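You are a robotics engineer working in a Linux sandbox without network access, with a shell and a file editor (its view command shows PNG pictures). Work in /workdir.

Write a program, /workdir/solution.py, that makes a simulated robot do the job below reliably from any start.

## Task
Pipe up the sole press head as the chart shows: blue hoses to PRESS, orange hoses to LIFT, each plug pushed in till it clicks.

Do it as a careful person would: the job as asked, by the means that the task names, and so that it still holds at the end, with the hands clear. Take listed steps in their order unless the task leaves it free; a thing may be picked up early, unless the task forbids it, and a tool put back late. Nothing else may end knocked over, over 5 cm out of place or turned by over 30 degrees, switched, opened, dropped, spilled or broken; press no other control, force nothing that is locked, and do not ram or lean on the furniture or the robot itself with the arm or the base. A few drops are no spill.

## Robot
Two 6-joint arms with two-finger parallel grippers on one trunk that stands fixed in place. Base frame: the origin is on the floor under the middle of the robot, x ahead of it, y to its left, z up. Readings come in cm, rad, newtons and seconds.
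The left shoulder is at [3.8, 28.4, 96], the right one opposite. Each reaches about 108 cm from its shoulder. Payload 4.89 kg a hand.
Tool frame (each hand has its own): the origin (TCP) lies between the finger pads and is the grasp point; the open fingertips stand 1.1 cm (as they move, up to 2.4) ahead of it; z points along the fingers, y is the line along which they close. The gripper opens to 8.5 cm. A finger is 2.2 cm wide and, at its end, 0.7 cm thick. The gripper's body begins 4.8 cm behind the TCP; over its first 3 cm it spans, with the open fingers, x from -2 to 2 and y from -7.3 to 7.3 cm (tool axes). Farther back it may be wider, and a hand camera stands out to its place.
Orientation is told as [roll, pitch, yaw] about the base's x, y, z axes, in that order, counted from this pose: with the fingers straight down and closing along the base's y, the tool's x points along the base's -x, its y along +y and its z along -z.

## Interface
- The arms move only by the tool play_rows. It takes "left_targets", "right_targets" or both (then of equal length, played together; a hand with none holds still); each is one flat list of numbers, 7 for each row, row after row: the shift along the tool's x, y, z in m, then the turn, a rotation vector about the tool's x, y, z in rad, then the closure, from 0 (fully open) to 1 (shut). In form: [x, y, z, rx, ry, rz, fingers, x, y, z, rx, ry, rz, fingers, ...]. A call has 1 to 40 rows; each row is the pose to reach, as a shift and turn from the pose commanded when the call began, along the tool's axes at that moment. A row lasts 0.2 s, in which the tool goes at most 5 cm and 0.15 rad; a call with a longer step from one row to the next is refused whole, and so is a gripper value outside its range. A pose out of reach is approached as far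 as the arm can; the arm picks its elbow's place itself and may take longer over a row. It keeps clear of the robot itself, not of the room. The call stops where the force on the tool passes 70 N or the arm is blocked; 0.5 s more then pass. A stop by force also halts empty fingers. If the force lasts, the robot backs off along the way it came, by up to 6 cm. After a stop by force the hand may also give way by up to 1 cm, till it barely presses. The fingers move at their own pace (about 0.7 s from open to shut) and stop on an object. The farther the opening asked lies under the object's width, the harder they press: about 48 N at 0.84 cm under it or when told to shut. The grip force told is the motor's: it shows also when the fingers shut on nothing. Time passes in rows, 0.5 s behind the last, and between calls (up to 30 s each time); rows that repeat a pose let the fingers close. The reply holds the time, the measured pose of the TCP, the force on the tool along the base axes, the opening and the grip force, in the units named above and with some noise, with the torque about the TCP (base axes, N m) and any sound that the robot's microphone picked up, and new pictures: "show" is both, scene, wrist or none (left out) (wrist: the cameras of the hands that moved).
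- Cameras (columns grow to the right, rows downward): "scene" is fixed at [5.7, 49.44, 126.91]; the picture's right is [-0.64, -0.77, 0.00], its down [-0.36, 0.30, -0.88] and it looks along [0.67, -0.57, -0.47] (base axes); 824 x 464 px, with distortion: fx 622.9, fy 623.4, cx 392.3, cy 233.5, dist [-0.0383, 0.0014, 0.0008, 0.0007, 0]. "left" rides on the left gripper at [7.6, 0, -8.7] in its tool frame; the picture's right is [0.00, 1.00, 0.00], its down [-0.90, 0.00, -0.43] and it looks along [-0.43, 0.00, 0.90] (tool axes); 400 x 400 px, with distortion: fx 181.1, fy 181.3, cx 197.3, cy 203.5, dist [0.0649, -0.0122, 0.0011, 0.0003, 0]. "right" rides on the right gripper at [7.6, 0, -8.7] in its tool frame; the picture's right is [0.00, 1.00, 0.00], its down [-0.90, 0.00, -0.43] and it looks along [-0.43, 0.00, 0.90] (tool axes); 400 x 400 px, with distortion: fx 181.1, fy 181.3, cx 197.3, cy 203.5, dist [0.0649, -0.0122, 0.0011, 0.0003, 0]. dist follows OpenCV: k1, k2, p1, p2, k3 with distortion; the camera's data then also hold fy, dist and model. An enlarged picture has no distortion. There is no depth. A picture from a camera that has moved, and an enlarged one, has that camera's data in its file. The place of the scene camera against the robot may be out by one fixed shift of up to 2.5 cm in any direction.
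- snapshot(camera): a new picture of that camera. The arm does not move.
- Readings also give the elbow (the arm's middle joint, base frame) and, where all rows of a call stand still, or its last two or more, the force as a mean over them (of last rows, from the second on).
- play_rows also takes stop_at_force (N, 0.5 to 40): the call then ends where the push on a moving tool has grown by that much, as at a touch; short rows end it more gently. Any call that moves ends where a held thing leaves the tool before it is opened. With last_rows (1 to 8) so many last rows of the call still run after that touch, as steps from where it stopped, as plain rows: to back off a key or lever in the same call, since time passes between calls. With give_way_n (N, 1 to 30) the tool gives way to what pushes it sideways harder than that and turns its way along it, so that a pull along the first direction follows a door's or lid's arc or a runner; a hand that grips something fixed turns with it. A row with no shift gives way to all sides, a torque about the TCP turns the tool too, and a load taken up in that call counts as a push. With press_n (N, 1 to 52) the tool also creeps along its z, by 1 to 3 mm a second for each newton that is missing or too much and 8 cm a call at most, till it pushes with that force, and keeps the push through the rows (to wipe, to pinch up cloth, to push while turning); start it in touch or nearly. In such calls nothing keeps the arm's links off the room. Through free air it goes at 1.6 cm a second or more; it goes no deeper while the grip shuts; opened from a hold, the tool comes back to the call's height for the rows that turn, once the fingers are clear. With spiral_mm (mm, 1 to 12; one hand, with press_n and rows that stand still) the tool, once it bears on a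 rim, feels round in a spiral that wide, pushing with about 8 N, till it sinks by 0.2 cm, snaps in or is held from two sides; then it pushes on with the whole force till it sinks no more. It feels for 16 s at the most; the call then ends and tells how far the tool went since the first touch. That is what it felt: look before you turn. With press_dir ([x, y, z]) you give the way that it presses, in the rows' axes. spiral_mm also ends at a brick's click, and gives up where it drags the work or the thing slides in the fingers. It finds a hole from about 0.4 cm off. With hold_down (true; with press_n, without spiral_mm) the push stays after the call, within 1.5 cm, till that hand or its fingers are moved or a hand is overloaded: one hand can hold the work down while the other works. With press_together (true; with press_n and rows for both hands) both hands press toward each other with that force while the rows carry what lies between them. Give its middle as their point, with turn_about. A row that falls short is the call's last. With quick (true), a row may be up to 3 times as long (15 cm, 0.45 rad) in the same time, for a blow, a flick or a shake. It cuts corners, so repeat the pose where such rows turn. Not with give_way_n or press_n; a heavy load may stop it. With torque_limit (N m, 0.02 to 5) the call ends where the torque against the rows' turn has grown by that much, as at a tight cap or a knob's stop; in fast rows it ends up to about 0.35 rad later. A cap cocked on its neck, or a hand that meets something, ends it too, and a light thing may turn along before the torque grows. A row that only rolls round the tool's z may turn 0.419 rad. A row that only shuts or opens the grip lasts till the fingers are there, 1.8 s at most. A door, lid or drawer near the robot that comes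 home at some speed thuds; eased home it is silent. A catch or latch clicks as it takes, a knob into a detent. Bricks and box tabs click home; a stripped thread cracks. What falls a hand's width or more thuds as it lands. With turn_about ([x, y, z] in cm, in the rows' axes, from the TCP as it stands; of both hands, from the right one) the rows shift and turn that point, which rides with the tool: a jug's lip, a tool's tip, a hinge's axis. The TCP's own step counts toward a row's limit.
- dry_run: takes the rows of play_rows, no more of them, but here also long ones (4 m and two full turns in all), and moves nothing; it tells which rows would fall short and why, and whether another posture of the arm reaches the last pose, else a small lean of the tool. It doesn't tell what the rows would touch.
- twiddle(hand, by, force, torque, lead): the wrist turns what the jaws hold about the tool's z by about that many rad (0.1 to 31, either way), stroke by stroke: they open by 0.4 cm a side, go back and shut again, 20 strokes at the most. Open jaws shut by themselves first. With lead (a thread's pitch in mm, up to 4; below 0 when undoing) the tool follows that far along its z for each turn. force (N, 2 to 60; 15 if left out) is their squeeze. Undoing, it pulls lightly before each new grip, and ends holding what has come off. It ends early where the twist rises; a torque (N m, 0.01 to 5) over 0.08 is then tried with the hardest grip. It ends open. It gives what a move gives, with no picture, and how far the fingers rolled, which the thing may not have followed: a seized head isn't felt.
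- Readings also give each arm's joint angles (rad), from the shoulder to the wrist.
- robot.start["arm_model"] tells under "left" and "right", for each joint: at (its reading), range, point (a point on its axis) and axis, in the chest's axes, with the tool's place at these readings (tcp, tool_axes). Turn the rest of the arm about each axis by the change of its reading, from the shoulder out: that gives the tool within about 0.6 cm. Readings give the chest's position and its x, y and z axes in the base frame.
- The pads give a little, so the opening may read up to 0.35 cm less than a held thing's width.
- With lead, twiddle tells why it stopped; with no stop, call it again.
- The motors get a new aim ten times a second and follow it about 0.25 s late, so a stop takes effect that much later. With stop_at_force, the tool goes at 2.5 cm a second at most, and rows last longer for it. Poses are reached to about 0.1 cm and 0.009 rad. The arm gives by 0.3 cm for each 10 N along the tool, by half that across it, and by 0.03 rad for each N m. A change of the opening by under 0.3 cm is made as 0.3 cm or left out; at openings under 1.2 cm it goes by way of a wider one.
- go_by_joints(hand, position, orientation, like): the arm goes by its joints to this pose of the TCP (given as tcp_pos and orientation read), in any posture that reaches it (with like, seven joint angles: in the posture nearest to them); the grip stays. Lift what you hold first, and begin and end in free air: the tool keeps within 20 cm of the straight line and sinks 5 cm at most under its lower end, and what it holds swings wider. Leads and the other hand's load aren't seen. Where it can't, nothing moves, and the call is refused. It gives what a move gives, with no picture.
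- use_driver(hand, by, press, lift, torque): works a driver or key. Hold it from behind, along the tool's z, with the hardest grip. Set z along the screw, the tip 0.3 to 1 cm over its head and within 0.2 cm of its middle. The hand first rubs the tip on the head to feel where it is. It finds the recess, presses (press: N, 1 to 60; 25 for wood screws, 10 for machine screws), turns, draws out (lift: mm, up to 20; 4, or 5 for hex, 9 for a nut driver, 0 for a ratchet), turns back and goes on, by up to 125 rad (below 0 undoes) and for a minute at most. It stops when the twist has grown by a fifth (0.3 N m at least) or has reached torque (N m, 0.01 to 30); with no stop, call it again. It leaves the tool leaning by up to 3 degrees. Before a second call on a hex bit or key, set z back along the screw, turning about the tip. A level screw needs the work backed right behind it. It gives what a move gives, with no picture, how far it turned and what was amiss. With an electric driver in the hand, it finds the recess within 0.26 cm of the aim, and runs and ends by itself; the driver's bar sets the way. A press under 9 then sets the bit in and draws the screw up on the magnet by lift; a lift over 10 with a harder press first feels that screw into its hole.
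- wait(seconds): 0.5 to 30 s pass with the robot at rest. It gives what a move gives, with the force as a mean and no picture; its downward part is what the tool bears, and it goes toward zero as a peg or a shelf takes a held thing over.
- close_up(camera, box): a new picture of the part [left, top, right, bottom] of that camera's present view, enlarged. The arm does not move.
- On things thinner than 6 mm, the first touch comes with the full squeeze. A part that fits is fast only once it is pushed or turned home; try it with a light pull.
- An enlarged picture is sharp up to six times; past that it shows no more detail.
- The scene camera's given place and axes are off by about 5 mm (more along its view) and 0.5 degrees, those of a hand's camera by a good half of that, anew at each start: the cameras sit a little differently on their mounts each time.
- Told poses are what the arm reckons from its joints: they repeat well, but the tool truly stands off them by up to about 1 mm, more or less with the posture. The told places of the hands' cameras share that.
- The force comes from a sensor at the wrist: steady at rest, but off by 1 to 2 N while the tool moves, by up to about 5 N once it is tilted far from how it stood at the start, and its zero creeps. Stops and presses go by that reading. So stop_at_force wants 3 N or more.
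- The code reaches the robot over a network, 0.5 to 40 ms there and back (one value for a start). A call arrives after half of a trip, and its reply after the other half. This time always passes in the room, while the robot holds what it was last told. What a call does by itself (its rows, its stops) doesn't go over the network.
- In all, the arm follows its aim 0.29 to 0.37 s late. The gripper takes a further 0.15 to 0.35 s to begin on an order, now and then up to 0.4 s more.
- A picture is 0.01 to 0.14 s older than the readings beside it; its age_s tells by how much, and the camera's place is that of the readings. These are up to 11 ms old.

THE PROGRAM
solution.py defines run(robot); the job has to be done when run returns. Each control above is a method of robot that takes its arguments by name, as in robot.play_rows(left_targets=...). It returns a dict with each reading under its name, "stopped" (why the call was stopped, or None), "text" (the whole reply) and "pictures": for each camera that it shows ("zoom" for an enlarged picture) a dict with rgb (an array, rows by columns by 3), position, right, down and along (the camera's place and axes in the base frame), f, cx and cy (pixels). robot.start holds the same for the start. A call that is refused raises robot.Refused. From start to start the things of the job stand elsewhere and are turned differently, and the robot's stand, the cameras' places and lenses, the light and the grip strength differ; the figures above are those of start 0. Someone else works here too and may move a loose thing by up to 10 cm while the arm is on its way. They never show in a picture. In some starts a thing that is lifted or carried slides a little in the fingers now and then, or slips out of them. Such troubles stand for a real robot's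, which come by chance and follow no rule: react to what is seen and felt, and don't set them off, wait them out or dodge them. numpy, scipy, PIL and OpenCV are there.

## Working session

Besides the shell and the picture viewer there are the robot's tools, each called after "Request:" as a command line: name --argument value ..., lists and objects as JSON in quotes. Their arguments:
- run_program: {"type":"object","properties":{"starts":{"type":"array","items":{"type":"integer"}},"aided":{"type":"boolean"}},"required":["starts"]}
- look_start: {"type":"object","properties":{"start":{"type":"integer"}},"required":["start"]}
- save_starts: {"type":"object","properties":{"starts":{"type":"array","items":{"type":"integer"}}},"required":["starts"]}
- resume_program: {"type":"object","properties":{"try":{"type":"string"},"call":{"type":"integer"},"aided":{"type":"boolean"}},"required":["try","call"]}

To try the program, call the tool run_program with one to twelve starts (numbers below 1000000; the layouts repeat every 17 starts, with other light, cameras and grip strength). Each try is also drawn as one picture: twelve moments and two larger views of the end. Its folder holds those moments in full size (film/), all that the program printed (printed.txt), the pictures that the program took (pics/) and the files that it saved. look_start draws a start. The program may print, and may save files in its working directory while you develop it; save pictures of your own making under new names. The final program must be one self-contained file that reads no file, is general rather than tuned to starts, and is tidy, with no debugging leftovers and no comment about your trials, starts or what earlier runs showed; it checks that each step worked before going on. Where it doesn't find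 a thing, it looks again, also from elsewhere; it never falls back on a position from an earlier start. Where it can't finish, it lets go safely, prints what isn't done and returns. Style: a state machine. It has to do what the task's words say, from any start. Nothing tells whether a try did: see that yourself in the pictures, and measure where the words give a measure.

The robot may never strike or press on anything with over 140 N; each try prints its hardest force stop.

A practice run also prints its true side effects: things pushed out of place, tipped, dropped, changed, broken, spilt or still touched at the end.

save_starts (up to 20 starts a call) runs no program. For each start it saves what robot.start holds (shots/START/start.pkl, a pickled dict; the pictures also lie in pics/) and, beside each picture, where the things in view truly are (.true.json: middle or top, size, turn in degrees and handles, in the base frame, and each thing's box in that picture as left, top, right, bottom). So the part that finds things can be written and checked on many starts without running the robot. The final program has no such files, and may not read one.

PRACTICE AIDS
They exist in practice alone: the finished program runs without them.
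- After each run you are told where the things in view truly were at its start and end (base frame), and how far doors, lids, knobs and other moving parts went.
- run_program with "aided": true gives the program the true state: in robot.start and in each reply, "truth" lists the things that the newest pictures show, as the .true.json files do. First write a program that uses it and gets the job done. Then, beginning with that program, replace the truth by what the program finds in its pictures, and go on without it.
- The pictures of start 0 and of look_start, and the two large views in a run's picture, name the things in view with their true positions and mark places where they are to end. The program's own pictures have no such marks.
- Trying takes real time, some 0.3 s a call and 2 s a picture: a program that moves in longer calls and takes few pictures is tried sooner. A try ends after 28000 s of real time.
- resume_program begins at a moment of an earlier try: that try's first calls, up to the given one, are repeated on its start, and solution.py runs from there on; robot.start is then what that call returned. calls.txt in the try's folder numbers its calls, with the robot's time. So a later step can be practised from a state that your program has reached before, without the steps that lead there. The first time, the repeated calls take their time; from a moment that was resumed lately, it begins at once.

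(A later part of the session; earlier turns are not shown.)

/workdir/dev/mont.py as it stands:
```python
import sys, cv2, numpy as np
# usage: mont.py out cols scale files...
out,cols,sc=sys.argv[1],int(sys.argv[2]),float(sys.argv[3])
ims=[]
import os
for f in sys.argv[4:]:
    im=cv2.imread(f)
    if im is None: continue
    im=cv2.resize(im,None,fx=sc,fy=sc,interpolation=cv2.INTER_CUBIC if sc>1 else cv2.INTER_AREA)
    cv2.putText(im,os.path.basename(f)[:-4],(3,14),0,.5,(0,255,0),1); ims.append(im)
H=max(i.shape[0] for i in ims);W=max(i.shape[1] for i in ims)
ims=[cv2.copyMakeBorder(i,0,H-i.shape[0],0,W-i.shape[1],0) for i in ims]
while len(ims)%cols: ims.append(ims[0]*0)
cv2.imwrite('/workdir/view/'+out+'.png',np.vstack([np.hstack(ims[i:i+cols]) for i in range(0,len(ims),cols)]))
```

```bash
cd /workdir; cut -c1-260 runs/014_start0/log.txt | head -190
```

```text
   0 #0 == survey call 0 t 0.00
   2 #1 head [68.01 -0.12 80.00]
   2 #1 == calibrate call 2 t 2.30
  11 #4 cal left (11 12 11) [68.57 -0.01 80.26] [0.00 0.45 0.27] [-0.20 0.16 0.18] 0.18
  22 #7 cal right (11 11 11) [68.57 -0.04 80.16] [0.16 -0.04 0.52] [0.22 -0.27 -0.17] 0.21
  22 #7 == read_chart call 14 t 22.20
  27 #10 chart [112.90 -15.23 94.73] ((1 (A PRESS)) (2 (B PRESS)) (3 (A LIFT)) (4 (C PRESS)) (5 (B LIFT)) (6 (C LIFT)))
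  29 #10 == find call 20 t 33.10
  33 #12 pick blue left 0.35 [63.71 24.00 74.81] True 33.30 [0.00 -0.00 -1.00]
  33 #12 == pick call 23 t 35.10
  37 #13   near ((20.00 [63.52 24.56 74.81]) (22.22 [63.52 24.56 74.81]) (24.15 [63.52 24.56 74.81])) [-0.15 0.99 0.00]
  39 #13   touch 0.10 True [-0.30 -0.40 0.00]
  40 #13   width 1.61 [-0.07 -0.41 -0.62]
  43 #13 == hang call 30 t 49.00
  54 #13 == take call 32 t 56.80
  69 #15 hang right [74.61 27.97 82.11] (([-0.15 -0.73 -1.57] [-0.10 0.03 -0.99] 0.49))
  73 #16   pre [0.01 -0.05 0.14] [-0.16 -0.06 -0.99] 0.46 tilt 26.73 w 1.60
  78 #17   gauge right 1.40 ([0.19 0.04] 13.06) raw ([0.19 0.05] 13.83) true ([0.42 0.10 -0.11] 5 9.94)
  78 #17 == pass_over call 42 t 72.40
  92 #18 == take call 46 t 80.10
 102 #20 hang left [74.61 27.97 82.11] ()
 104 #21 hang left [74.61 27.97 82.11] (([-1.66 0.47 2.18] [0.05 -0.16 -0.99] 0.86))
 107 #22   pre [0.01 0.00 0.01] [0.04 -0.16 -0.99] 0.81 tilt 41.09 w 1.42
 111 #23   gauge left 1.40 None raw None true ([-0.06 0.02 0.10] 9 9.15)
 111 #23 == carry call 58 t 92.20
 111 #23 link (2 (B PRESS))
 121 #23 == enter call 59 t 97.30
 124 #24   gauge right 1.40 None raw ([10.87 -4.55] -61.06) true ([0.37 0.05 -0.11] 20 13.07)
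 128 #25   gauge right 1.40 None raw ([10.78 -4.51] -61.03) true ([0.34 0.03 -0.15] 20 13.07)
 134 #26 enter right (B PRESS) 0 down [0.04 0.01 -0.27] [0.00 -0.10 0.90]
 147 #26   spiral [-0.05 -0.51 -0.68] [0.02 -1.47 7.79] stopped in row 2 (right hand): it sank and bears again, or is held from two sides; the commanded pose is now the measured one 111.90
 147 #26 == push call 67 t 111.90
 148 #26   push [-0.05 -0.50 -0.69] [-2.80 -0.70 16.70] 1.40
 149 #26   push [-0.04 -0.47 -0.66] [-5.00 -0.70 26.50] 1.40
 151 #26   push [-0.03 -0.48 -0.66] [-6.00 -1.70 36.10] 1.40
 152 #26   push [-0.03 -0.48 -0.67] [-7.80 -1.60 46.10] 1.40
 153 #26   push [-0.01 -0.47 -0.68] [-7.70 -2.80 55.80] 1.40
 155 #28   gauge right 1.40 None raw None true ([0.37 -0.00 -0.11] 22 15.71)
 155 #28   regrip [-0.02 -0.48 -0.68]
 162 #28   push [-0.03 -0.01 -0.56] [-2.90 -1.10 15.80] 1.40
 163 #28   push [-0.02 -0.00 -0.57] [-5.00 -1.10 25.50] 1.40
 164 #28   push [-0.03 -0.01 -0.57] [-7.10 -0.80 34.90] 1.40
 165 #28   push [-0.05 -0.00 -0.61] [-7.10 -2.20 44.80] 1.40
 167 #28   push [-0.04 0.00 -0.62] [-8.60 -2.20 53.70] 1.40
 169 #30   gauge right 1.40 None raw None true ([0.57 0.01 -0.08] 24 1.54)
 169 #30   regrip [-0.05 0.00 -0.63]
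 175 #30   push [-0.02 0.03 -0.60] [-3.50 -1.10 15.90] 1.40
 177 #30   push [-0.02 0.05 -0.60] [-6.00 -1.40 25.50] 1.40
 178 #30   push [-0.02 0.04 -0.59] [-8.30 -1.20 34.80] 1.40
 181 #30   push [-0.03 0.05 -0.61] [-8.20 -2.10 44.70] 1.40
 182 #30   push [-0.01 0.07 -0.71] [-9.80 -1.80 52.80] 1.40
 184 #31 TROUBLE the plug does not click in socket ('B', 'PRESS') 0 ((left True True 1.40) (right True True 1.40)) 134.60
 185 #32 == sort_out call 97 t 134.60
 189 #32 == carry call 98 t 136.80
 189 #32 link (2 (B PRESS))
 191 #32 == enter call 99 t 137.80
 194 #33   gauge right 1.40 None raw ([-3.18 2.56] 17.39) true ([0.67 -0.00 -0.23] 24 0.14)
 198 #34   gauge right 1.40 None raw None true ([0.65 -0.02 -0.15] 24 0.14)
 206 #35 enter right (B PRESS) 0 down [-0.03 0.01 -0.68] [0.20 0.40 -0.20]
 206 #35 == push call 106 t 144.70
 208 #35   push [-0.03 0.01 -0.68] [-3.70 -0.90 15.20] 1.40
 210 #35   push [-0.03 0.02 -0.68] [-6.10 -0.80 24.70] 1.40
 211 #35   push [-0.04 0.03 -0.70] [-7.80 -0.10 33.80] 1.40
 213 #35   push [-0.04 0.04 -0.71] [-7.80 -1.70 43.70] 1.40
 215 #35   push [-0.03 0.04 -0.72] [-9.50 -1.90 52.80] 1.40
 217 #37   gauge right 1.40 None raw None true ([0.63 0.03 -0.18] 25 1.42)
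 217 #37   regrip [-0.02 0.06 -0.72]
 223 #37   push [0.00 0.03 -0.72] [-4.60 0.00 14.60] 1.40
 224 #37   push [0.01 0.03 -0.71] [-6.70 -0.20 24.20] 1.40
 225 #37   push [0.00 0.05 -0.72] [-7.30 -1.20 33.20] 1.40
 226 #37   push [-0.00 0.05 -0.73] [-9.10 -1.50 43.10] 1.40
 228 #37   push [-0.00 0.05 -0.73] [-8.90 -2.50 52.80] 1.40
 230 #39   gauge right 1.40 None raw None true ([0.63 0.05 -0.18] 25 1.14)
 230 #39   regrip [-0.01 0.05 -0.73]
 236 #39   push [0.01 0.07 -0.72] [-5.60 0.00 14.80] 1.40
 237 #39   push [0.02 0.07 -0.72] [-6.20 -1.00 24.10] 1.40
 239 #39   push [0.02 0.08 -0.72] [-8.10 -0.80 33.90] 1.40
 240 #39   push [0.02 0.08 -0.72] [-5.80 0.10 43.10] 1.40
 241 #39   push [0.04 0.07 -0.86] [-9.50 -1.50 50.10] 1.40
 244 #40 TROUBLE the plug does not click in socket ('B', 'PRESS') 1 ((left True True 1.40) (right True True 1.40)) 167.10
 245 #41 == sort_out call 136 t 167.10
 249 #41 == carry call 137 t 169.20
 249 #41 link (2 (B PRESS))
 251 #41 == enter call 138 t 170.30
 254 #42   gauge right 1.40 None raw ([-2.99 2.33] 17.16) true ([0.70 0.00 -0.30] 24 0.35)
 258 #43   gauge right 1.40 None raw None true ([0.71 0.06 -0.35] 24 0.35)
 266 #44 enter right (B PRESS) 0 down [0.02 0.03 -0.84] [-0.20 0.40 0.60]
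 266 #44 == push call 145 t 177.30
 267 #44   push [0.01 0.05 -0.86] [-6.00 0.80 15.30] 1.40
 269 #44   push [0.01 0.06 -0.87] [-7.20 -1.70 26.80] 1.40
 270 #44   push [0.01 0.07 -0.88] [-5.50 1.60 32.50] 1.40
 272 #44   push [0.02 0.06 -0.88] [-8.30 -1.80 43.90] 1.40
 273 #44   push [0.03 0.07 -0.86] [-7.50 -0.30 51.10] 1.40
 276 #46   gauge right 1.40 None raw None true ([0.65 0.04 -0.31] 25 1.40)
 276 #46   regrip [0.02 0.06 -0.86]
 283 #46   push [0.02 -0.06 -0.83] [-3.80 -1.10 15.70] 1.40
 285 #46   push [0.01 -0.05 -0.84] [-6.00 -1.20 25.10] 1.40
 286 #46   push [0.01 -0.05 -0.84] [-5.90 -2.50 34.90] 1.40
 287 #46   push [0.00 -0.05 -0.84] [-7.70 -2.50 44.30] 1.40
 289 #46   push [0.01 -0.04 -0.84] [-10.00 -2.40 53.70] 1.40
 292 #48   gauge right 1.40 None raw None true ([0.65 0.08 -0.31] 26 1.06)
 292 #48   regrip [0.02 -0.03 -0.86]
 299 #48   push [0.03 -0.03 -0.87] [-4.10 -0.50 15.40] 1.40
 300 #48   push [0.03 -0.02 -0.87] [-5.80 0.10 24.60] 1.40
 302 #48   push [0.02 -0.01 -0.89] [-5.40 -1.40 32.30] 1.40
 304 #48   push [0.02 -0.00 -0.89] [-7.60 -1.60 41.80] 1.40
 305 #48   push [0.03 -0.00 -0.89] [-10.00 -2.00 51.40] 1.40
 308 #49 TROUBLE the plug does not click in socket ('B', 'PRESS') 2 ((left True True 1.40) (right True True 1.40)) 199.70
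 310 #50 == sort_out call 175 t 199.70
 315 #50 == carry call 176 t 201.90
 315 #50 link (2 (B PRESS))
 317 #50 == enter call 177 t 202.90
 320 #51   gauge right 1.40 None raw ([-3.12 2.30] 17.13) true ([0.66 0.01 -0.29] 25 0.44)
 324 #52   gauge right 1.40 None raw None true ([0.69 0.05 -0.31] 25 0.24)
 332 #53 enter right (B PRESS) 0 down [0.04 -0.03 -0.81] [-0.60 0.80 3.40]
 332 #53 == push call 184 t 209.50
 334 #53   push [0.04 -0.01 -0.84] [-3.70 0.10 16.80] 1.40
 336 #53   push [0.02 -0.00 -0.90] [-5.40 0.20 26.50] 1.40
 337 #53   push [0.02 -0.00 -0.90] [-7.70 -0.10 36.80] 1.40
 338 #53   push [0.03 -0.00 -0.90] [-8.20 -1.60 46.10] 1.40
 340 #53   push [0.02 -0.02 -1.04] [-10.00 -2.10 52.90] 1.40
 343 #55   gauge right 1.40 None raw None true ([0.65 0.05 -0.50] 26 1.13)
 343 #55   regrip [0.00 -0.03 -1.05]
 351 #55   push [0.00 0.00 -1.32] [-4.00 -1.20 14.60] 1.40
 352 #55   push [0.01 0.01 -1.32] [-6.20 -1.30 24.30] 1.40
 354 #55   push [0.01 0.01 -1.31] [-6.80 -2.50 33.60] 1.40
 356 #55   push [0.02 0.01 -1.32] [-6.10 -0.40 42.40] 1.40
 357 #55   push [0.03 0.01 -1.32] [-10.70 -2.20 52.70] 1.40
 360 #57   gauge right 1.40 None raw None true ([0.69 0.10 -0.77] 27 1.01)
 360 #57   regrip [0.03 0.02 -1.32]
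 366 #57   push [-0.00 -0.00 -1.42] [-3.80 -0.70 15.30] 1.40
 368 #57   push [-0.01 0.01 -1.42] [-6.40 -0.70 24.80] 1.40
 369 #57   push [0.00 0.01 -1.42] [-6.80 -1.80 34.20] 1.40
 370 #57   push [0.00 0.01 -1.43] [-9.00 -1.80 43.80] 1.40
 371 #57   push [0.01 0.02 -1.41] [-7.50 -1.50 52.30] 1.40
 373 #58 TROUBLE the plug does not click in socket ('B', 'PRESS') 3 ((left True True 1.40) (right True True 1.40)) 233.20
 375 #59 == sort_out call 214 t 233.20
 387 #59 == carry call 216 t 238.40
 387 #59 link (2 (B PRESS))
 394 #59 == enter call 217 t 241.20
 397 #60   gauge right 1.40 None raw ([-2.82 1.52] 14.80) true ([0.68 0.02 -0.80] 27 0.28)
 402 #61   gauge right 1.40 None raw None true ([0.69 0.07 -0.84] 27 0.28)
 409 #62 enter right (B PRESS) 0 down [0.03 -0.12 -0.93] [-0.30 -0.60 -0.20]
 409 #62 == push call 224 t 247.80
 411 #62   push [-0.01 -0.02 -1.39] [-3.20 1.80 6.80] 1.40
 413 #62   push [-0.01 -0.01 -1.40] [-3.20 2.60 15.10] 1.40
 415 #62   push [-0.01 -0.01 -1.39] [-5.40 2.70 24.40] 1.40
 417 #62   push [-0.01 -0.01 -1.40] [-7.90 2.60 34.20] 1.40
 419 #62   push [-0.01 0.00 -1.40] [-10.60 2.20 43.70] 1.40
 420 #62   push [0.01 0.01 -1.43] [-11.00 0.80 52.70] 1.40
 423 #64   gauge right 1.40 None raw None true ([0.76 0.04 -0.88] 29 1.47)
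 423 #64   regrip [-0.01 0.01 -1.42]
 430 #64   push [0.02 -0.18 -1.37] [-4.00 -1.40 13.30] 1.40
 432 #64   push [0.01 -0.17 -1.38] [-5.80 -1.00 22.10] 1.40
 433 #64   push [0.01 -0.16 -1.38] [-6.30 -2.40 31.80] 1.40
 434 #64   push [0.01 -0.15 -1.38] [-8.80 -2.70 41.20] 1.40
 436 #64   push [0.02 -0.14 -1.38] [-9.70 -4.00 50.50] 1.40
 438 #66   gauge right 1.40 None raw None true ([0.44 0.04 -0.82] 24 1.36)
 438 #66   regrip [0.02 -0.15 -1.38]
 444 #66   push [0.02 0.01 -1.47] [-4.40 -0.90 14.80] 1.40
 446 #66   push [0.02 0.03 -1.48] [-6.70 -1.00 24.00] 1.40
 447 #66   push [-0.01 0.03 -1.46] [-6.50 0.40 33.70] 1.40
 448 #66   push [-0.01 0.03 -1.46] [-9.10 -2.70 43.20] 1.40
 450 #66   push [-0.02 0.04 -1.47] [-11.40 -3.10 52.00] 1.40
 452 #67 TROUBLE the plug does not click in socket ('B', 'PRESS') 4 ((left True True 1.40) (right True True 1.40)) 271.70
 454 #68 == sort_out call 255 t 271.70
 458 #68 == carry call 256 t 273.80
 458 #68 link (2 (B PRESS))
 460 #68 == enter call 257 t 274.90
 463 #69   gauge right 1.40 None raw ([-2.31 1.18] 10.15) true ([0.69 -0.02 -0.90] 24 0.19)
 470 #70   gauge right 1.40 None raw ([-0.02 0.03] 5.21) true ([0.66 0.04 -0.90] 24 0.19)
 476 #71 enter right (B PRESS) 0 down [0.04 0.06 -0.91] [0.00 0.60 0.60]
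 476 #71 == push call 264 t 282.40
 477 #71   push [-0.00 0.01 -1.45] [-2.20 0.00 6.30] 1.36
 478 #71   push [0.00 -0.00 -1.45] [-6.00 -2.30 15.70] 1.36
 480 #71   push [-0.00 0.02 -1.46] [-8.10 -2.40 25.10] 1.36
 481 #71   push [-0.01 0.03 -1.47] [-6.00 -1.30 34.70] 1.36
 482 #71   push [-0.01 0.04 -1.47] [-10.30 -3.40 44.70] 1.36
 483 #71   push [0.00 0.04 -1.48] [-12.70 -3.70 54.50] 1.36
 486 #73   gauge right 1.36 None raw None true ([0.61 0.06 -0.92] 25 0.92)
 486 #73   regrip [-0.01 0.03 -1.47]
 492 #73   push [-0.01 -0.04 -1.38] [-4.30 -0.50 15.10] 1.40
 493 #73   push [-0.02 -0.03 -1.39] [-6.50 -0.30 24.70] 1.40
 494 #73   push [-0.01 -0.04 -1.38] [-6.30 -1.50 34.10] 1.40
 496 #73   push [-0.01 -0.03 -1.38] [-8.40 -1.60 43.50] 1.40
 497 #73   push [-0.01 -0.03 -1.39] [-9.00 -2.90 52.70] 1.40
 500 #75   gauge right 1.40 None raw None true ([0.66 0.05 -0.83] 25 0.64)
 500 #75   regrip [-0.01 -0.03 -1.38]
 505 #75   push [-0.01 0.01 -1.33] [-5.10 0.00 15.40] 1.40
 506 #75   push [-0.00 0.02 -1.32] [-7.60 -0.20 24.90] 1.40
```

```bash
cd /workdir/dev; python3 mont.py m 4 0.9 ../runs/014_start0/d/0{16,17,23,24,25,26,27,28}_*.jpg; cut -c1-230 ../runs/014_start0/log.txt | sed -n '190,400p' | grep -v ' push '
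```

```text
 512 #76 TROUBLE the plug does not click in socket ('B', 'PRESS') 5 ((left True True 1.40) (right True True 1.40)) 305.80
 513 #77 == sort_out call 295 t 305.80
 517 #77 == carry call 296 t 307.90
 517 #77 link (2 (B PRESS))
 519 #77 == enter call 297 t 309.00
 522 #78   gauge right 1.40 None raw ([-2.76 1.56] 14.06) true ([0.65 0.03 -0.79] 25 0.33)
 526 #79   gauge right 1.40 None raw None true ([0.64 0.08 -0.74] 25 0.33)
 533 #80 enter right (B PRESS) 0 down [-0.03 -0.05 -0.98] [0.90 0.80 -0.50]
 542 #82   gauge right 1.40 None raw None true ([0.69 -0.01 -0.78] 27 2.10)
 542 #82   regrip [-0.00 0.04 -1.32]
 556 #84   gauge right 1.40 None raw None true ([0.65 0.03 -0.75] 28 1.39)
 556 #84   regrip [-0.00 -0.02 -1.30]
 568 #85 TROUBLE the plug does not click in socket ('B', 'PRESS') 6 ((left True True 1.40) (right True True 1.40)) 338.60
 569 #86 == sort_out call 335 t 338.60
 573 #86 == carry call 336 t 340.80
 573 #86 link (2 (B PRESS))
 575 #86 == enter call 337 t 341.80
 578 #87   gauge right 1.40 None raw ([-2.72 1.61] 15.60) true ([0.74 0.05 -0.75] 27 0.18)
 582 #88   gauge right 1.40 None raw None true ([0.77 0.06 -0.70] 27 0.18)
 589 #89 enter right (B PRESS) 0 down [0.07 0.10 -0.95] [0.20 0.30 0.00]
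 604 #91   gauge right 1.40 None raw None true ([0.74 0.06 -0.75] 28 1.01)
 604 #91   regrip [0.01 0.06 -1.30]
 622 #93   gauge right 1.40 None raw None true ([0.80 0.06 -0.73] 29 1.03)
 622 #93   regrip [-0.00 0.13 -1.28]
 640 #94 TROUBLE the plug does not click in socket ('B', 'PRESS') 7 ((left True True 1.40) (right True True 1.40)) 371.40
 641 #95 == sort_out call 375 t 371.40
 655 #95 == carry call 377 t 377.40
 655 #95 link (2 (B PRESS))
 662 #95 == enter call 378 t 381.20
 665 #96   gauge right 1.40 None raw ([-2.40 1.56] 16.29) true ([0.86 0.02 -0.68] 28 0.01)
 670 #97   gauge right 1.40 None raw None true ([0.77 0.05 -0.67] 28 0.09)
 677 #98 enter right (B PRESS) 0 down [-0.06 0.03 -0.94] [0.10 0.20 -0.20]
 692 #100   gauge right 1.40 None raw None true ([0.84 0.04 -0.75] 29 1.67)
 692 #100   regrip [0.03 0.07 -1.30]
 712 #102   gauge right 1.36 None raw None true ([0.78 0.02 -0.73] 30 1.64)
 712 #102   regrip [-0.01 0.02 -1.27]
 733 #103 TROUBLE the plug does not click in socket ('B', 'PRESS') 8 ((left True True 1.40) (right True True 1.36)) 411.50
 734 #104 == sort_out call 416 t 411.50
 739 #104 == carry call 417 t 413.70
 739 #104 link (2 (B PRESS))
 741 #104 == enter call 418 t 414.70
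 744 #105   gauge right 1.36 None raw ([-1.64 1.06] 16.22) true ([0.73 -0.03 -0.66] 30 0.30)
 750 #106   gauge right 1.36 None raw None true ([0.80 0.03 -0.67] 30 0.30)
 758 #107 enter right (B PRESS) 0 down [-0.07 0.01 -1.00] [0.20 -0.30 0.00]
 774 #109   gauge right 1.36 None raw None true ([0.78 0.01 -0.82] 31 1.02)
 774 #109   regrip [-0.02 -0.01 -1.37]
 797 #111   gauge right 1.36 None raw None true ([0.76 0.03 -0.72] 32 0.81)
 797 #111   regrip [-0.02 -0.03 -1.37]
 820 #112 TROUBLE the plug does not click in socket ('B', 'PRESS') 9 ((left True True 1.40) (right True True 1.36)) 445.30
 821 #113 == sort_out call 456 t 445.30
 826 #113 == carry call 457 t 447.40
 826 #113 link (2 (B PRESS))
 829 #113 == enter call 458 t 448.50
 832 #114   gauge right 1.36 ([-0.84 0.34] -5.57) raw ([-0.90 0.37] -4.93) true ([0.80 0.06 -0.79] 32 0.22)
 837 #115   gauge right 1.36 None raw None true ([0.82 0.00 -0.77] 27 5.61)
 846 #116 enter right (B PRESS) 0 down [-0.01 -0.04 -1.00] [-0.10 -0.20 0.50]
 859 #116   short: stopped in row 1 (right hand): the force on the tool passed its limit at 111 N (the readings are from after the stop); the commanded pose is now the measured one ((right [77.55 -1.73 83.85] [77.39 -1.22 82.30] [
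 863 #116 TROUBLE an arm was stopped on its way 10 ((left True True 1.40) (right True True 1.36)) 462.10
 864 #117 == sort_out call 473 t 462.10
 869 #117 == carry call 474 t 464.40
 869 #117 link (2 (B PRESS))
 872 #117 == enter call 475 t 465.60
 875 #118   gauge right 1.36 None raw ([1.42 -0.85] -27.55) true ([0.78 -0.01 -0.95] 30 5.39)
 880 #119   gauge right 1.36 None raw None true ([0.84 0.01 -1.00] 30 5.69)
 889 #120 enter right (B PRESS) 0 down [0.08 -0.00 -1.03] [-0.30 0.10 -0.50]
 894 #122   gauge right 1.36 None raw None true ([0.89 0.08 -0.98] 29 5.89)
 894 #122   regrip [0.18 -0.07 -1.75]
 906 #122 TROUBLE the fingers missed the plug in socket ('B', 'PRESS') 11 ((left True True 1.40) (right False False 2.83)) 479.20
 908 #123 == give_up call 491 t 479.20
```

View /workdir/view/m.png

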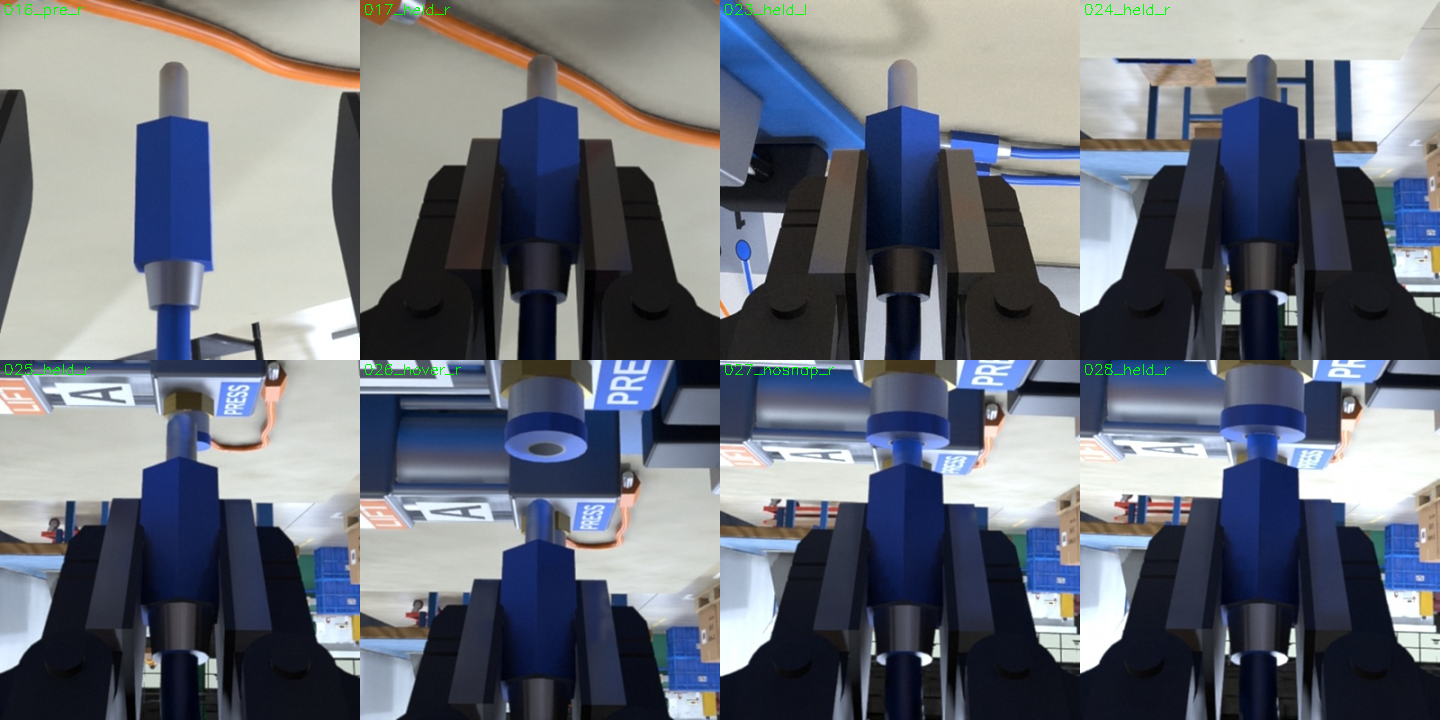

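```bash
cd /workdir; cut -c1-200 runs/014_start2/log.txt | grep -v '  push ' | sed -n '7,170p'
```

```text
  28 #11 chart [111.62 -6.94 94.73] ((1 (A PRESS)) (2 (B PRESS)) (3 (A LIFT)) (4 (C PRESS)) (5 (B LIFT)) (6 (C LIFT)))
  29 #11 == find call 22 t 34.00
  33 #13 pick blue right 0.60 [74.75 -28.60 74.71] True 32.80 [0.00 0.00 -1.00]
  33 #13 == pick call 25 t 36.50
  37 #14   near ((20.00 [74.85 -29.13 74.71]) (22.30 [74.85 -29.13 74.71]) (24.29 [74.85 -29.13 74.71])) [0.03 -1.00 0.00]
  39 #14   touch -0.00 True [-0.30 0.70 1.40]
  40 #14   width 1.60 [0.10 0.48 0.53]
  43 #14 == hang call 32 t 50.00
  54 #14 == take call 34 t 57.60
  66 #16 hang left [68.61 -33.02 82.01] (([-0.23 1.22 -1.16] [-0.07 -0.03 -1.00] 0.84))
  69 #17   pre [-0.00 -0.01 -0.02] [-0.07 -0.04 -1.00] 0.84 tilt 34.34 w 1.43
  72 #18   gauge left 1.41 ([0.04 -0.03] 1.12) raw ([0.17 -0.10] 0.30) true ([0.30 0.03 -0.17] 4 4.54)
  72 #18 == pass_over call 44 t 72.10
  86 #19 == take call 48 t 79.80
  94 #21 hang right [68.61 -33.02 82.01] ()
  96 #22 hang right [68.61 -33.02 82.01] (([0.45 -0.42 1.10] [-0.02 0.12 -0.99] 0.66))
  98 #23   pre [0.01 -0.02 0.01] [-0.12 0.10 -0.99] 0.55 tilt 31.72 w 1.44
 103 #24   gauge right 1.52 ([0.62 -0.32] -8.62) raw ([0.68 -0.35] -9.38) true ([0.30 -0.08 -0.16] 7 8.74)
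 103 #24 == carry call 60 t 92.90
 103 #24 link (2 (B PRESS))
 114 #24 == enter call 61 t 99.00
 117 #25   gauge right 1.52 ([0.63 -0.32] -7.52) raw ([0.52 -0.28] -5.02) true ([0.29 -0.02 -0.15] 3 8.70)
 121 #26   gauge right 1.52 None raw None true ([0.26 -0.02 -0.12] 2 7.50)
 127 #27 enter right (B PRESS) 0 down [0.01 0.02 0.10] [0.80 -0.40 1.30]
 147 #27   spiral [0.05 -0.01 -0.54] [0.15 -0.56 7.81] stopped in row 2 (right hand): it sank and bears again, or is held from two sides; the commanded pose is now the measured one 117.30
 147 #27 == push call 69 t 117.30
 147 #28   gauge right 1.41 None raw None true ([0.46 -0.01 -0.20] 6 7.79)
 147 #28   regrip [0.05 -0.01 -0.54]
 160 #28   heard snap t 126.30
 161 #28 == let_go call 80 t 127.20
 171 #29 == enter call 84 t 134.90
 173 #30   gauge left 1.41 ([0.08 0.12] 2.17) raw ([0.17 0.07] 2.05) true ([0.26 0.03 -0.02] 2 0.98)
 177 #31   gauge left 1.41 None raw None true ([0.32 -0.02 -0.01] 0 2.42)
 183 #32 enter left 2 0 down [0.13 0.01 -0.31] [2.40 1.10 -1.70]
 183 #32 == push call 91 t 141.40
 187 #32   heard snap t 144.90
 189 #32 == let_go call 96 t 145.80
 194 #33 == find call 100 t 153.30
 198 #35 pick blue left 0.90 [90.92 18.04 74.71] True 32.20 [0.00 -0.00 -1.00]
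 198 #35 == pick call 103 t 155.60
 201 #36   near ((20.00 [90.74 18.32 74.71]) (22.31 [90.74 18.32 74.71]) (24.32 [90.74 18.32 74.71])) [0.28 0.96 0.00]
 203 #36   touch 0.06 True [-0.20 -0.10 1.40]
 205 #36   width 1.60 [-0.08 -0.22 0.12]
 208 #36 == hang call 110 t 169.30
 217 #36 == take call 111 t 175.60
 229 #38 hang right [76.38 23.01 82.01] (([-5.29 -3.86 -7.38] [0.37 0.93 0.00] 0.72) ([-0.29 -1.18 -2.26] [-0.14 0.01 -0.99] 0.68))
 232 #39   pre [0.02 0.03 -0.01] [-0.10 0.03 -0.99] 0.59 tilt 32.88 w 1.48
 236 #40   gauge right 1.41 ([0.00 -0.03] 0.34) raw ([-0.05 0.00] 2.02) true ([0.20 -0.04 -0.10] 5 5.81)
 236 #40 == pass_over call 121 t 189.00
 252 #41 == take call 125 t 196.90
 260 #43 hang left [76.38 23.01 82.01] (([-5.55 -3.99 -7.03] [0.02 -0.86 -0.51] 0.53) ([0.01 0.54 -0.22] [-0.02 -0.12 -0.99] 0.85))
 264 #44   pre [0.01 0.02 0.04] [-0.02 -0.12 -0.99] 0.78 tilt 36.87 w 1.57
 268 #45   gauge left 1.57 ([0.06 -0.02] 1.18) raw ([0.27 -0.13] -1.22) true ([0.24 -0.03 -0.17] 7 7.27)
 268 #45 == carry call 135 t 207.90
 268 #45 link (4 (C PRESS))
 282 #45 == enter call 136 t 214.00
 285 #46   gauge right 1.41 ([0.03 0.08] 1.85) raw ([-0.14 0.22] 11.33) true ([0.26 0.04 0.10] 0 0.54)
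 290 #47   gauge right 1.41 None raw None true ([0.21 -0.01 0.04] 1 1.62)
 298 #48 enter right (C PRESS) 0 down [0.05 0.03 -0.50] [0.10 0.70 0.70]
 298 #48 == push call 143 t 220.70
 304 #48   heard snap t 224.20
 306 #48 == let_go call 148 t 225.10
 316 #49 == enter call 152 t 232.80
 319 #50   gauge left 1.44 ([0.08 0.02] 1.68) raw ([0.13 -0.01] 1.41) true ([0.34 0.04 -0.13] 1 1.61)
 323 #51   gauge left 1.44 None raw None true ([0.28 0.03 -0.11] 2 2.31)
 330 #52 enter left 4 0 down [0.09 0.02 -0.60] [0.80 -0.90 -0.10]
 330 #52 == push call 159 t 239.50
 337 #52   heard snap t 243.00
 338 #52 == let_go call 164 t 243.90
 344 #53 == find call 168 t 251.80
 348 #55 pick orange right 2.60 [88.81 -24.53 74.71] True 28.80 [0.00 0.00 -1.00]
 348 #55 == pick call 171 t 254.10
 352 #56   near ((20.00 [88.70 -25.35 74.71]) (22.22 [88.70 -25.35 74.71]) (24.16 [88.70 -25.35 74.71])) [-0.21 -0.98 0.00]
 355 #56   touch 0.02 True [-0.30 0.20 1.80]
 357 #56   width 1.60 [0.10 0.17 1.39]
 360 #56 == hang call 178 t 267.90
 372 #56 == take call 179 t 274.60
 384 #58 hang left [68.61 -33.02 82.01] (([-4.55 0.76 -7.54] [-0.25 -0.97 0.05] 0.87))
 387 #59 hang left [68.61 -33.02 82.01] (([-4.53 0.57 -7.79] [-0.28 -0.95 0.11] 0.89))
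 390 #60 hang left [68.61 -33.02 82.01] (([-4.44 0.45 -7.93] [0.35 0.90 -0.25] 0.85))
 403 #62 hang left [68.61 -33.02 82.01] (([-4.50 0.68 -7.70] [-0.28 -0.96 0.10] 0.90) ([0.45 -0.53 -7.70] [0.35 0.92 -0.19] 0.90) ([-0.18 1.17 -0.51] [-0.09 -0.03 -1.00] 0.80))
 405 #63   pre [-0.01 -0.00 0.04] [-0.09 -0.03 -1.00] 0.74 tilt 33.08 w 1.49
 409 #64   gauge left 1.41 ([-0.01 -0.03] -0.68) raw ([-0.01 -0.03] -1.57) true None
 410 #64 == pass_over call 199 t 299.80
 424 #65 == hang call 203 t 307.60
 427 #65 == take call 204 t 309.10
 437 #67 hang right [68.61 -33.02 82.01] (([-4.74 0.91 -7.22] [-0.24 -0.97 0.03] 0.58) ([-0.52 -0.74 1.46] [-0.00 0.13 -0.99] 0.73))
 440 #68   pre [0.03 -0.01 -0.01] [-0.02 0.13 -0.99] 0.73 tilt 37.31 w 1.51
 446 #69   gauge right 1.41 ([-0.02 0.04] -0.69) raw ([-0.08 0.07] -0.62) true None
 446 #69 == carry call 214 t 321.00
 446 #69 link (5 (B LIFT))
 458 #69 == enter call 215 t 327.00
 460 #70   gauge left 1.41 ([-0.02 -0.02] -1.06) raw ([-0.04 -0.01] -1.24) true None
 466 #71   gauge left 1.41 ([0.05 -0.06] -0.79) raw ([0.48 -0.28] -6.72) true None
 472 #72 enter left (B LIFT) 0 down [-0.04 -0.07 -0.23] [-1.00 0.40 0.10]
 482 #72   spiral [-0.08 -0.08 -0.37] [-2.24 0.46 7.08] stopped in row 2 (left hand): it sank and bears again, or is held from two sides; the commanded pose is now the measured one 340.80
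 482 #72 == push call 223 t 340.80
 490 #72   heard snap t 346.10
 492 #72 == let_go call 230 t 347.90
 502 #73 == enter call 234 t 356.00
 505 #74   gauge right 1.41 ([-0.08 0.07] -1.25) raw ([-0.44 0.27] 5.71) true None
 509 #75   gauge right 1.41 ([-0.08 0.04] -1.26) raw ([-0.08 0.04] -1.20) true None
 515 #76 enter right 5 0 down [0.17 -0.02 -0.40] [3.40 -1.90 -2.80]
 515 #76 == push call 241 t 362.90
 520 #76   heard snap t 366.50
 521 #76 == let_go call 246 t 367.30
 527 #77 == find call 250 t 374.10
 535 #83 pick blue left 20.00 [66.37 20.42 74.71] True 34.00 [0.00 -0.00 -1.00]
 535 #83 == pick call 259 t 381.20
 538 #84   near ((20.00 [66.30 20.82 74.71]) (22.31 [66.30 20.82 74.71]) (24.32 [66.30 20.82 74.71])) [0.35 0.93 0.00]
 541 #84   touch 0.04 True [-0.30 -0.20 1.50]
 542 #84   width 1.60 [-0.60 -0.22 0.42]
 546 #84 == hang call 266 t 394.50
 556 #84 == take call 267 t 400.60
 570 #86 hang right [76.38 23.01 82.01] (([-0.26 -1.11 -0.42] [-0.09 0.03 -1.00] 0.80))
 573 #87   pre [-0.01 -0.00 -0.01] [-0.08 0.04 -1.00] 0.30 tilt 33.94 w 1.51
 575 #88   pre [-0.02 -0.00 0.02] [-0.08 0.04 -1.00] 0.46 tilt 33.90 w 1.51
 579 #89   gauge right 1.41 ([-0.02 0.04] -0.13) raw ([-0.18 0.13] 2.99) true ([0.03 0.06 0.07] 5 4.91)
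 579 #89 == pass_over call 279 t 415.50
 595 #90 == take call 283 t 423.50
 605 #92 hang left [76.38 23.01 82.01] ()
 607 #93 hang left [76.38 23.01 82.01] (([0.66 0.46 1.20] [-0.03 -0.14 -0.99] 0.86))
 610 #94   pre [-0.06 -0.00 0.05] [-0.04 -0.14 -0.99] 0.82 tilt 36.53 w 1.59
 614 #95   gauge left 1.57 ([0.01 -0.13] 0.31) raw ([0.04 -0.15] 0.16) true ([0.17 -0.03 -0.27] 8 8.35)
 614 #95 == carry call 295 t 435.80
 614 #95 link (1 (A PRESS))
 626 #95 == enter call 296 t 441.70
 629 #96   gauge left 1.57 ([0.01 -0.07] 0.69) raw ([-0.03 -0.05] 2.17) true ([0.24 0.05 -0.24] 1 0.23)
 635 #97   gauge left 1.57 ([0.69 -0.44] -6.90) raw ([0.74 -0.46] -7.68) true ([0.21 -0.02 -0.30] 1 0.58)
 644 #98 enter left (A PRESS) 0 down [-0.02 0.15 -0.04] [1.40 2.30 -1.00]
 669 #98   spiral [-0.00 0.33 -0.47] [0.13 -0.60 7.74] stopped in row 2 (left hand): it sank and bears again, or is held from two sides; the commanded pose is now the measured one 463.60
 669 #98 == push call 304 t 463.60
 670 #99   gauge left 1.41 None raw None true ([0.27 0.04 -0.20] 3 4.09)
 670 #99   regrip [-0.00 0.33 -0.47]
 682 #99   heard snap t 471.20
 684 #99 == let_go call 313 t 472.10
 694 #100 == enter call 317 t 479.60
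 698 #101   gauge right 1.41 ([-0.04 0.02] -0.13) raw ([-0.21 0.12] 3.54) true ([0.05 0.06 0.04] 1 0.24)
 703 #102   gauge right 1.41 ([-0.04 0.04] -0.12) raw ([-0.03 0.03] -0.33) true ([0.07 0.07 0.11] 1 0.24)
 709 #103 enter right 1 0 down [0.08 -0.06 -0.15] [1.40 0.30 -0.40]
 723 #103   spiral [0.20 -0.01 -0.51] [1.30 0.20 7.16] stopped in row 2 (right hand): it sank and bears again, or is held from two sides; the commanded pose is now the measured one 493.80
 723 #103 == push call 325 t 493.80
 730 #103   heard snap t 498.20
 731 #103 == let_go call 331 t 499.10
 738 #104 == find call 335 t 506.40
 742 #106 pick orange left 1.20 [73.95 17.46 74.71] True 31.60 [0.00 -0.00 -1.00]
 742 #106 == pick call 338 t 508.90
 747 #107   near ((20.00 [73.45 17.81 74.71]) (21.68 [73.45 17.81 74.71]) (23.16 [73.45 17.81 74.71])) [-0.71 0.70 0.00]
 750 #107   touch 0.04 True [-1.40 -0.10 1.50]
 752 #107   width 1.60 [-1.32 0.09 0.45]
 755 #107 == hang call 345 t 523.70
 772 #107 == take call 347 t 532.20
 789 #109 hang right [76.38 23.01 82.01] (([-0.30 -1.19 -2.79] [-0.08 0.02 -1.00] 0.76))
 802 #111 hang right [76.38 23.01 82.01] (([-0.09 0.21 2.87] [-0.08 0.01 -1.00] 0.73))
 805 #112   pre [0.01 0.07 -0.05] [-0.11 -0.03 -0.99] 0.56 tilt 29.77 w 1.49
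 810 #113   gauge right 1.41 ([-0.02 -0.05] -1.18) raw ([-0.00 -0.07] -3.17) true ([0.16 0.02 -0.10] 4 6.48)
 810 #113 == pass_over call 363 t 553.40
 829 #114 == take call 367 t 561.40
 839 #116 hang left [76.38 23.01 82.01] (([0.14 0.50 -0.36] [0.02 -0.16 -0.99] 0.84))
 843 #117   pre [0.02 0.01 -0.01] [0.01 -0.16 -0.99] 0.51 tilt 39.71 w 1.51
 848 #118   gauge left 1.52 ([-0.83 0.40] 13.89) raw ([-0.88 0.44] 15.89) true ([0.13 -0.03 -0.19] 9 9.06)
 848 #118 == carry call 377 t 572.20
 848 #118 link (6 (C LIFT))
 864 #118 == enter call 378 t 578.50
```

```bash
cd /workdir; cut -c1-200 runs/014_start2/log.txt | grep -v '  push ' | sed -n '171,400p'
```

```text
 867 #119   gauge right 1.41 ([-0.05 -0.04] -2.10) raw ([-0.10 -0.02] -2.39) true ([0.11 -0.02 -0.04] 2 1.48)
 873 #120   gauge right 1.41 ([0.61 -0.37] -10.41) raw ([0.66 -0.39] -11.06) true ([0.09 0.02 -0.08] 1 2.29)
 881 #121 enter right (C LIFT) 0 down [0.02 -0.18 0.04] [0.50 -1.90 -0.50]
 898 #121   spiral [-0.00 -0.24 -0.14] [-0.83 -1.00 7.49] stopped in row 2 (right hand): it sank and bears again, or is held from two sides; the commanded pose is now the measured one 592.70
 906 #123   gauge right 1.41 ([-0.04 -0.04] 0.82) raw ([-0.11 0.00] 2.54) true ([0.09 -0.02 -0.04] 7 10.42)
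 915 #124 enter right (C LIFT) 1 down [0.04 -0.07 -0.49] [-0.40 0.40 0.50]
 915 #124 == push call 394 t 599.00
 929 #126   gauge right 1.41 ([-0.03 0.23] 12.49) raw ([-0.04 0.25] 13.44) true ([0.10 -0.02 -0.05] 4 1.62)
 929 #126   regrip [0.02 -0.57 -1.22]
 942 #126   heard snap t 613.60
 944 #126 == let_go call 412 t 614.50
 956 #127 == enter call 416 t 622.00
 960 #128   gauge left 1.41 ([-0.17 -0.00] 3.97) raw ([-0.38 0.39] 30.44) true ([0.19 0.00 -0.19] 14 14.27)
 964 #129   gauge left 1.41 ([-0.15 -0.01] 3.68) raw ([0.06 -0.14] -1.04) true ([0.19 0.04 -0.16] 4 4.48)
 972 #130 enter left 6 0 down [0.09 -0.03 -0.47] [0.60 0.00 -0.10]
 972 #130 == push call 423 t 629.30
 984 #130   heard snap t 635.50
 986 #130 == let_go call 431 t 636.40
 993 #131 == find call 435 t 644.50
1005 #137 pick orange right 20.00 [68.79 -33.09 74.71] True 34.00 [0.00 0.00 -1.00]
1005 #137 == pick call 444 t 651.20
1009 #138   near ((20.00 [68.81 -33.56 74.71]) (22.24 [68.81 -33.56 74.71]) (24.19 [68.81 -33.56 74.71])) [-0.22 -0.97 0.00]
1012 #138   touch 0.02 True [0.10 0.10 1.70]
1014 #138   width 1.60 [0.19 -0.01 0.70]
1017 #138 == hang call 451 t 665.00
1031 #138 == take call 453 t 672.80
1048 #140 hang left [68.61 -33.02 82.01] (([1.60 -0.04 -0.35] [-0.00 -0.09 -1.00] 0.84))
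1051 #141   pre [-0.03 0.01 0.02] [-0.02 -0.08 -1.00] 0.76 tilt 38.05 w 1.61
1058 #142   gauge left 1.57 ([-1.36 0.04] -2.80) raw ([-1.47 0.09] -1.10) true ([-1.19 -0.00 -0.14] 6 4.75)
1058 #142 TROUBLE the plug sits badly in the fingers 0 ((left True False 1.57) (right True False 1.60)) 686.80
1059 #143 == sort_out call 464 t 686.80
1059 #143 == pass_over call 464 t 686.80
1077 #144 == take call 468 t 694.80
1089 #146 hang right [68.61 -33.02 82.01] (([-0.42 -0.73 2.61] [-0.14 0.07 -0.99] 0.68))
1092 #147   pre [0.05 -0.00 -0.21] [-0.37 -0.00 -0.93] 0.39 tilt 16.54 w 1.52
1102 #147 TROUBLE the fingers missed the plug 1 ((left True False 1.57) (right False False 4.48)) 707.40
1103 #148 == sort_out call 479 t 707.40
1110 #148 == hang call 481 t 711.00
1113 #148 == take call 482 t 712.30
1124 #150 hang right [68.61 -33.02 82.01] (([0.25 0.22 2.68] [-0.16 0.06 -0.99] 0.46))
1127 #151   pre [0.13 -0.01 -0.04] [-0.29 0.05 -0.96] 0.21 tilt 21.72 w 1.59
1129 #152   pre [0.07 -0.01 -0.00] [-0.28 0.04 -0.96] 0.28 tilt 21.97 w 1.59
1131 #153   pre [0.08 -0.01 -0.00] [-0.28 0.04 -0.96] 0.28 tilt 21.99 w 1.59
1133 #153 TROUBLE the hanging plug does not keep still 2 ((left True False 1.57) (right False False 4.48)) 725.90
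1134 #154 == sort_out call 495 t 725.90
1138 #154 == hang call 497 t 729.50
1140 #154 == take call 498 t 730.80
1148 #156 hang right [68.61 -33.02 82.01] ()
1151 #157 hang right [68.61 -33.02 82.01] (([0.32 0.16 2.58] [-0.31 0.06 -0.95] 0.51))
1154 #158   pre [-0.11 -0.00 0.06] [-0.16 0.06 -0.98] 0.44 tilt 28.20 w 1.58
1161 #159   gauge right 1.60 None raw ([-3.10 1.01] 13.90) true ([-0.80 -0.00 -0.04] 11 10.24)
1161 #159 == pass_over call 510 t 743.50
1176 #160 == take call 514 t 751.10
1186 #162 hang left [68.61 -33.02 82.01] ()
1190 #163 hang left [68.61 -33.02 82.01] ()
1193 #164 hang left [68.61 -33.02 82.01] ()
1207 #166 hang left [68.61 -33.02 82.01] ()
1210 #167 hang left [68.61 -33.02 82.01] ()
1213 #168 hang left [68.61 -33.02 82.01] ()
1229 #170 hang left [68.61 -33.02 82.01] ()
1233 #171 hang left [68.61 -33.02 82.01] ()
1236 #172 hang left [68.61 -33.02 82.01] ()
1250 #174 hang left [68.61 -33.02 82.01] ()
1253 #175 hang left [68.61 -33.02 82.01] ()
1256 #176 hang left [68.61 -33.02 82.01] ()
1266 #176 TROUBLE the hanging plug was not found 3 ((left False False 4.48) (right False False 4.51)) 798.80
1268 #177 == sort_out call 557 t 798.80
1274 #177 == find call 561 t 809.00
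1283 #183 pick orange right 20.00 [66.46 -26.54 74.71] True 34.00 [0.00 0.00 -1.00]
1283 #183 == pick call 570 t 816.30
1287 #184   near ((20.00 [66.81 -26.40 74.71]) (21.40 [66.81 -26.40 74.71]) (22.63 [66.81 -26.40 74.71])) [0.88 0.47 0.00]
1289 #184   touch 0.02 True [-0.50 0.00 0.70]
1291 #184   width 1.60 [-0.43 0.06 0.55]
1295 #184 == hang call 577 t 829.50
1300 #184 == take call 578 t 833.30
1313 #186 hang left [68.61 -33.02 82.01] (([1.92 -4.51 1.02] [-0.65 0.02 -0.76] 0.95))
1322 #188 hang left [68.61 -33.02 82.01] (([-0.16 0.08 2.98] [-0.66 0.01 -0.75] 0.91))
1329 #190 hang left [68.61 -33.02 82.01] (([-0.10 0.04 2.92] [-0.65 0.01 -0.76] 0.89))
1337 #192 hang left [68.61 -33.02 82.01] (([-0.09 0.05 3.06] [-0.66 0.02 -0.75] 0.81))
1345 #192 TROUBLE the hanging plug was not found 4 ((left False False 4.48) (right False False 4.48)) 871.00
1346 #193 == sort_out call 605 t 871.00
1351 #193 == find call 609 t 881.00
1366 #203 TROUBLE no hose is in sight and in reach 9 ((left False False 8.48) (right False False 8.48)) 893.70
1368 #204 == sort_out call 625 t 893.70
1371 #204 == find call 629 t 900.70
1386 #214 TROUBLE no hose is in sight and in reach 14 ((left False False 8.48) (right False False 8.48)) 913.30
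1388 #215 == give_up call 645 t 913.30
```

```bash
cd /workdir/dev; python3 mont.py m 4 0.9 ../runs/014_start2/d/{139,140,141,142,146,147,159,161,162,163,185,186}_*[lr].jpg; python3 mont.py m2 2 0.9 ../runs/014_start2/d/{132,143,144,160,177,193}_*s.jpg; ls ../runs/014_start2/d | grep _s.jpg | tr '\n' ' '
```

```text
019_pass_s.jpg 029_in_s.jpg 033_in_s.jpg 041_pass_s.jpg 049_in_s.jpg 053_in_s.jpg 065_pass_s.jpg 073_in_s.jpg 077_in_s.jpg 090_pass_s.jpg 100_in_s.jpg 104_in_s.jpg 114_pass_s.jpg 127_in_s.jpg 131_in_s.jpg 143_trouble_s.jpg 144_pass_s.jpg 148_trouble_s.jpg 154_trouble_s.jpg 160_pass_s.jpg 177_trouble_s.jpg 193_trouble_s.jpg 204_trouble_s.jpg 215_trouble_s.jpg [ WARN:0@0.006] global loadsave.cpp:275 findDecoder imread_('../runs/014_start2/d/132_*s.jpg'): can't open/read file: check file path/integrity
```

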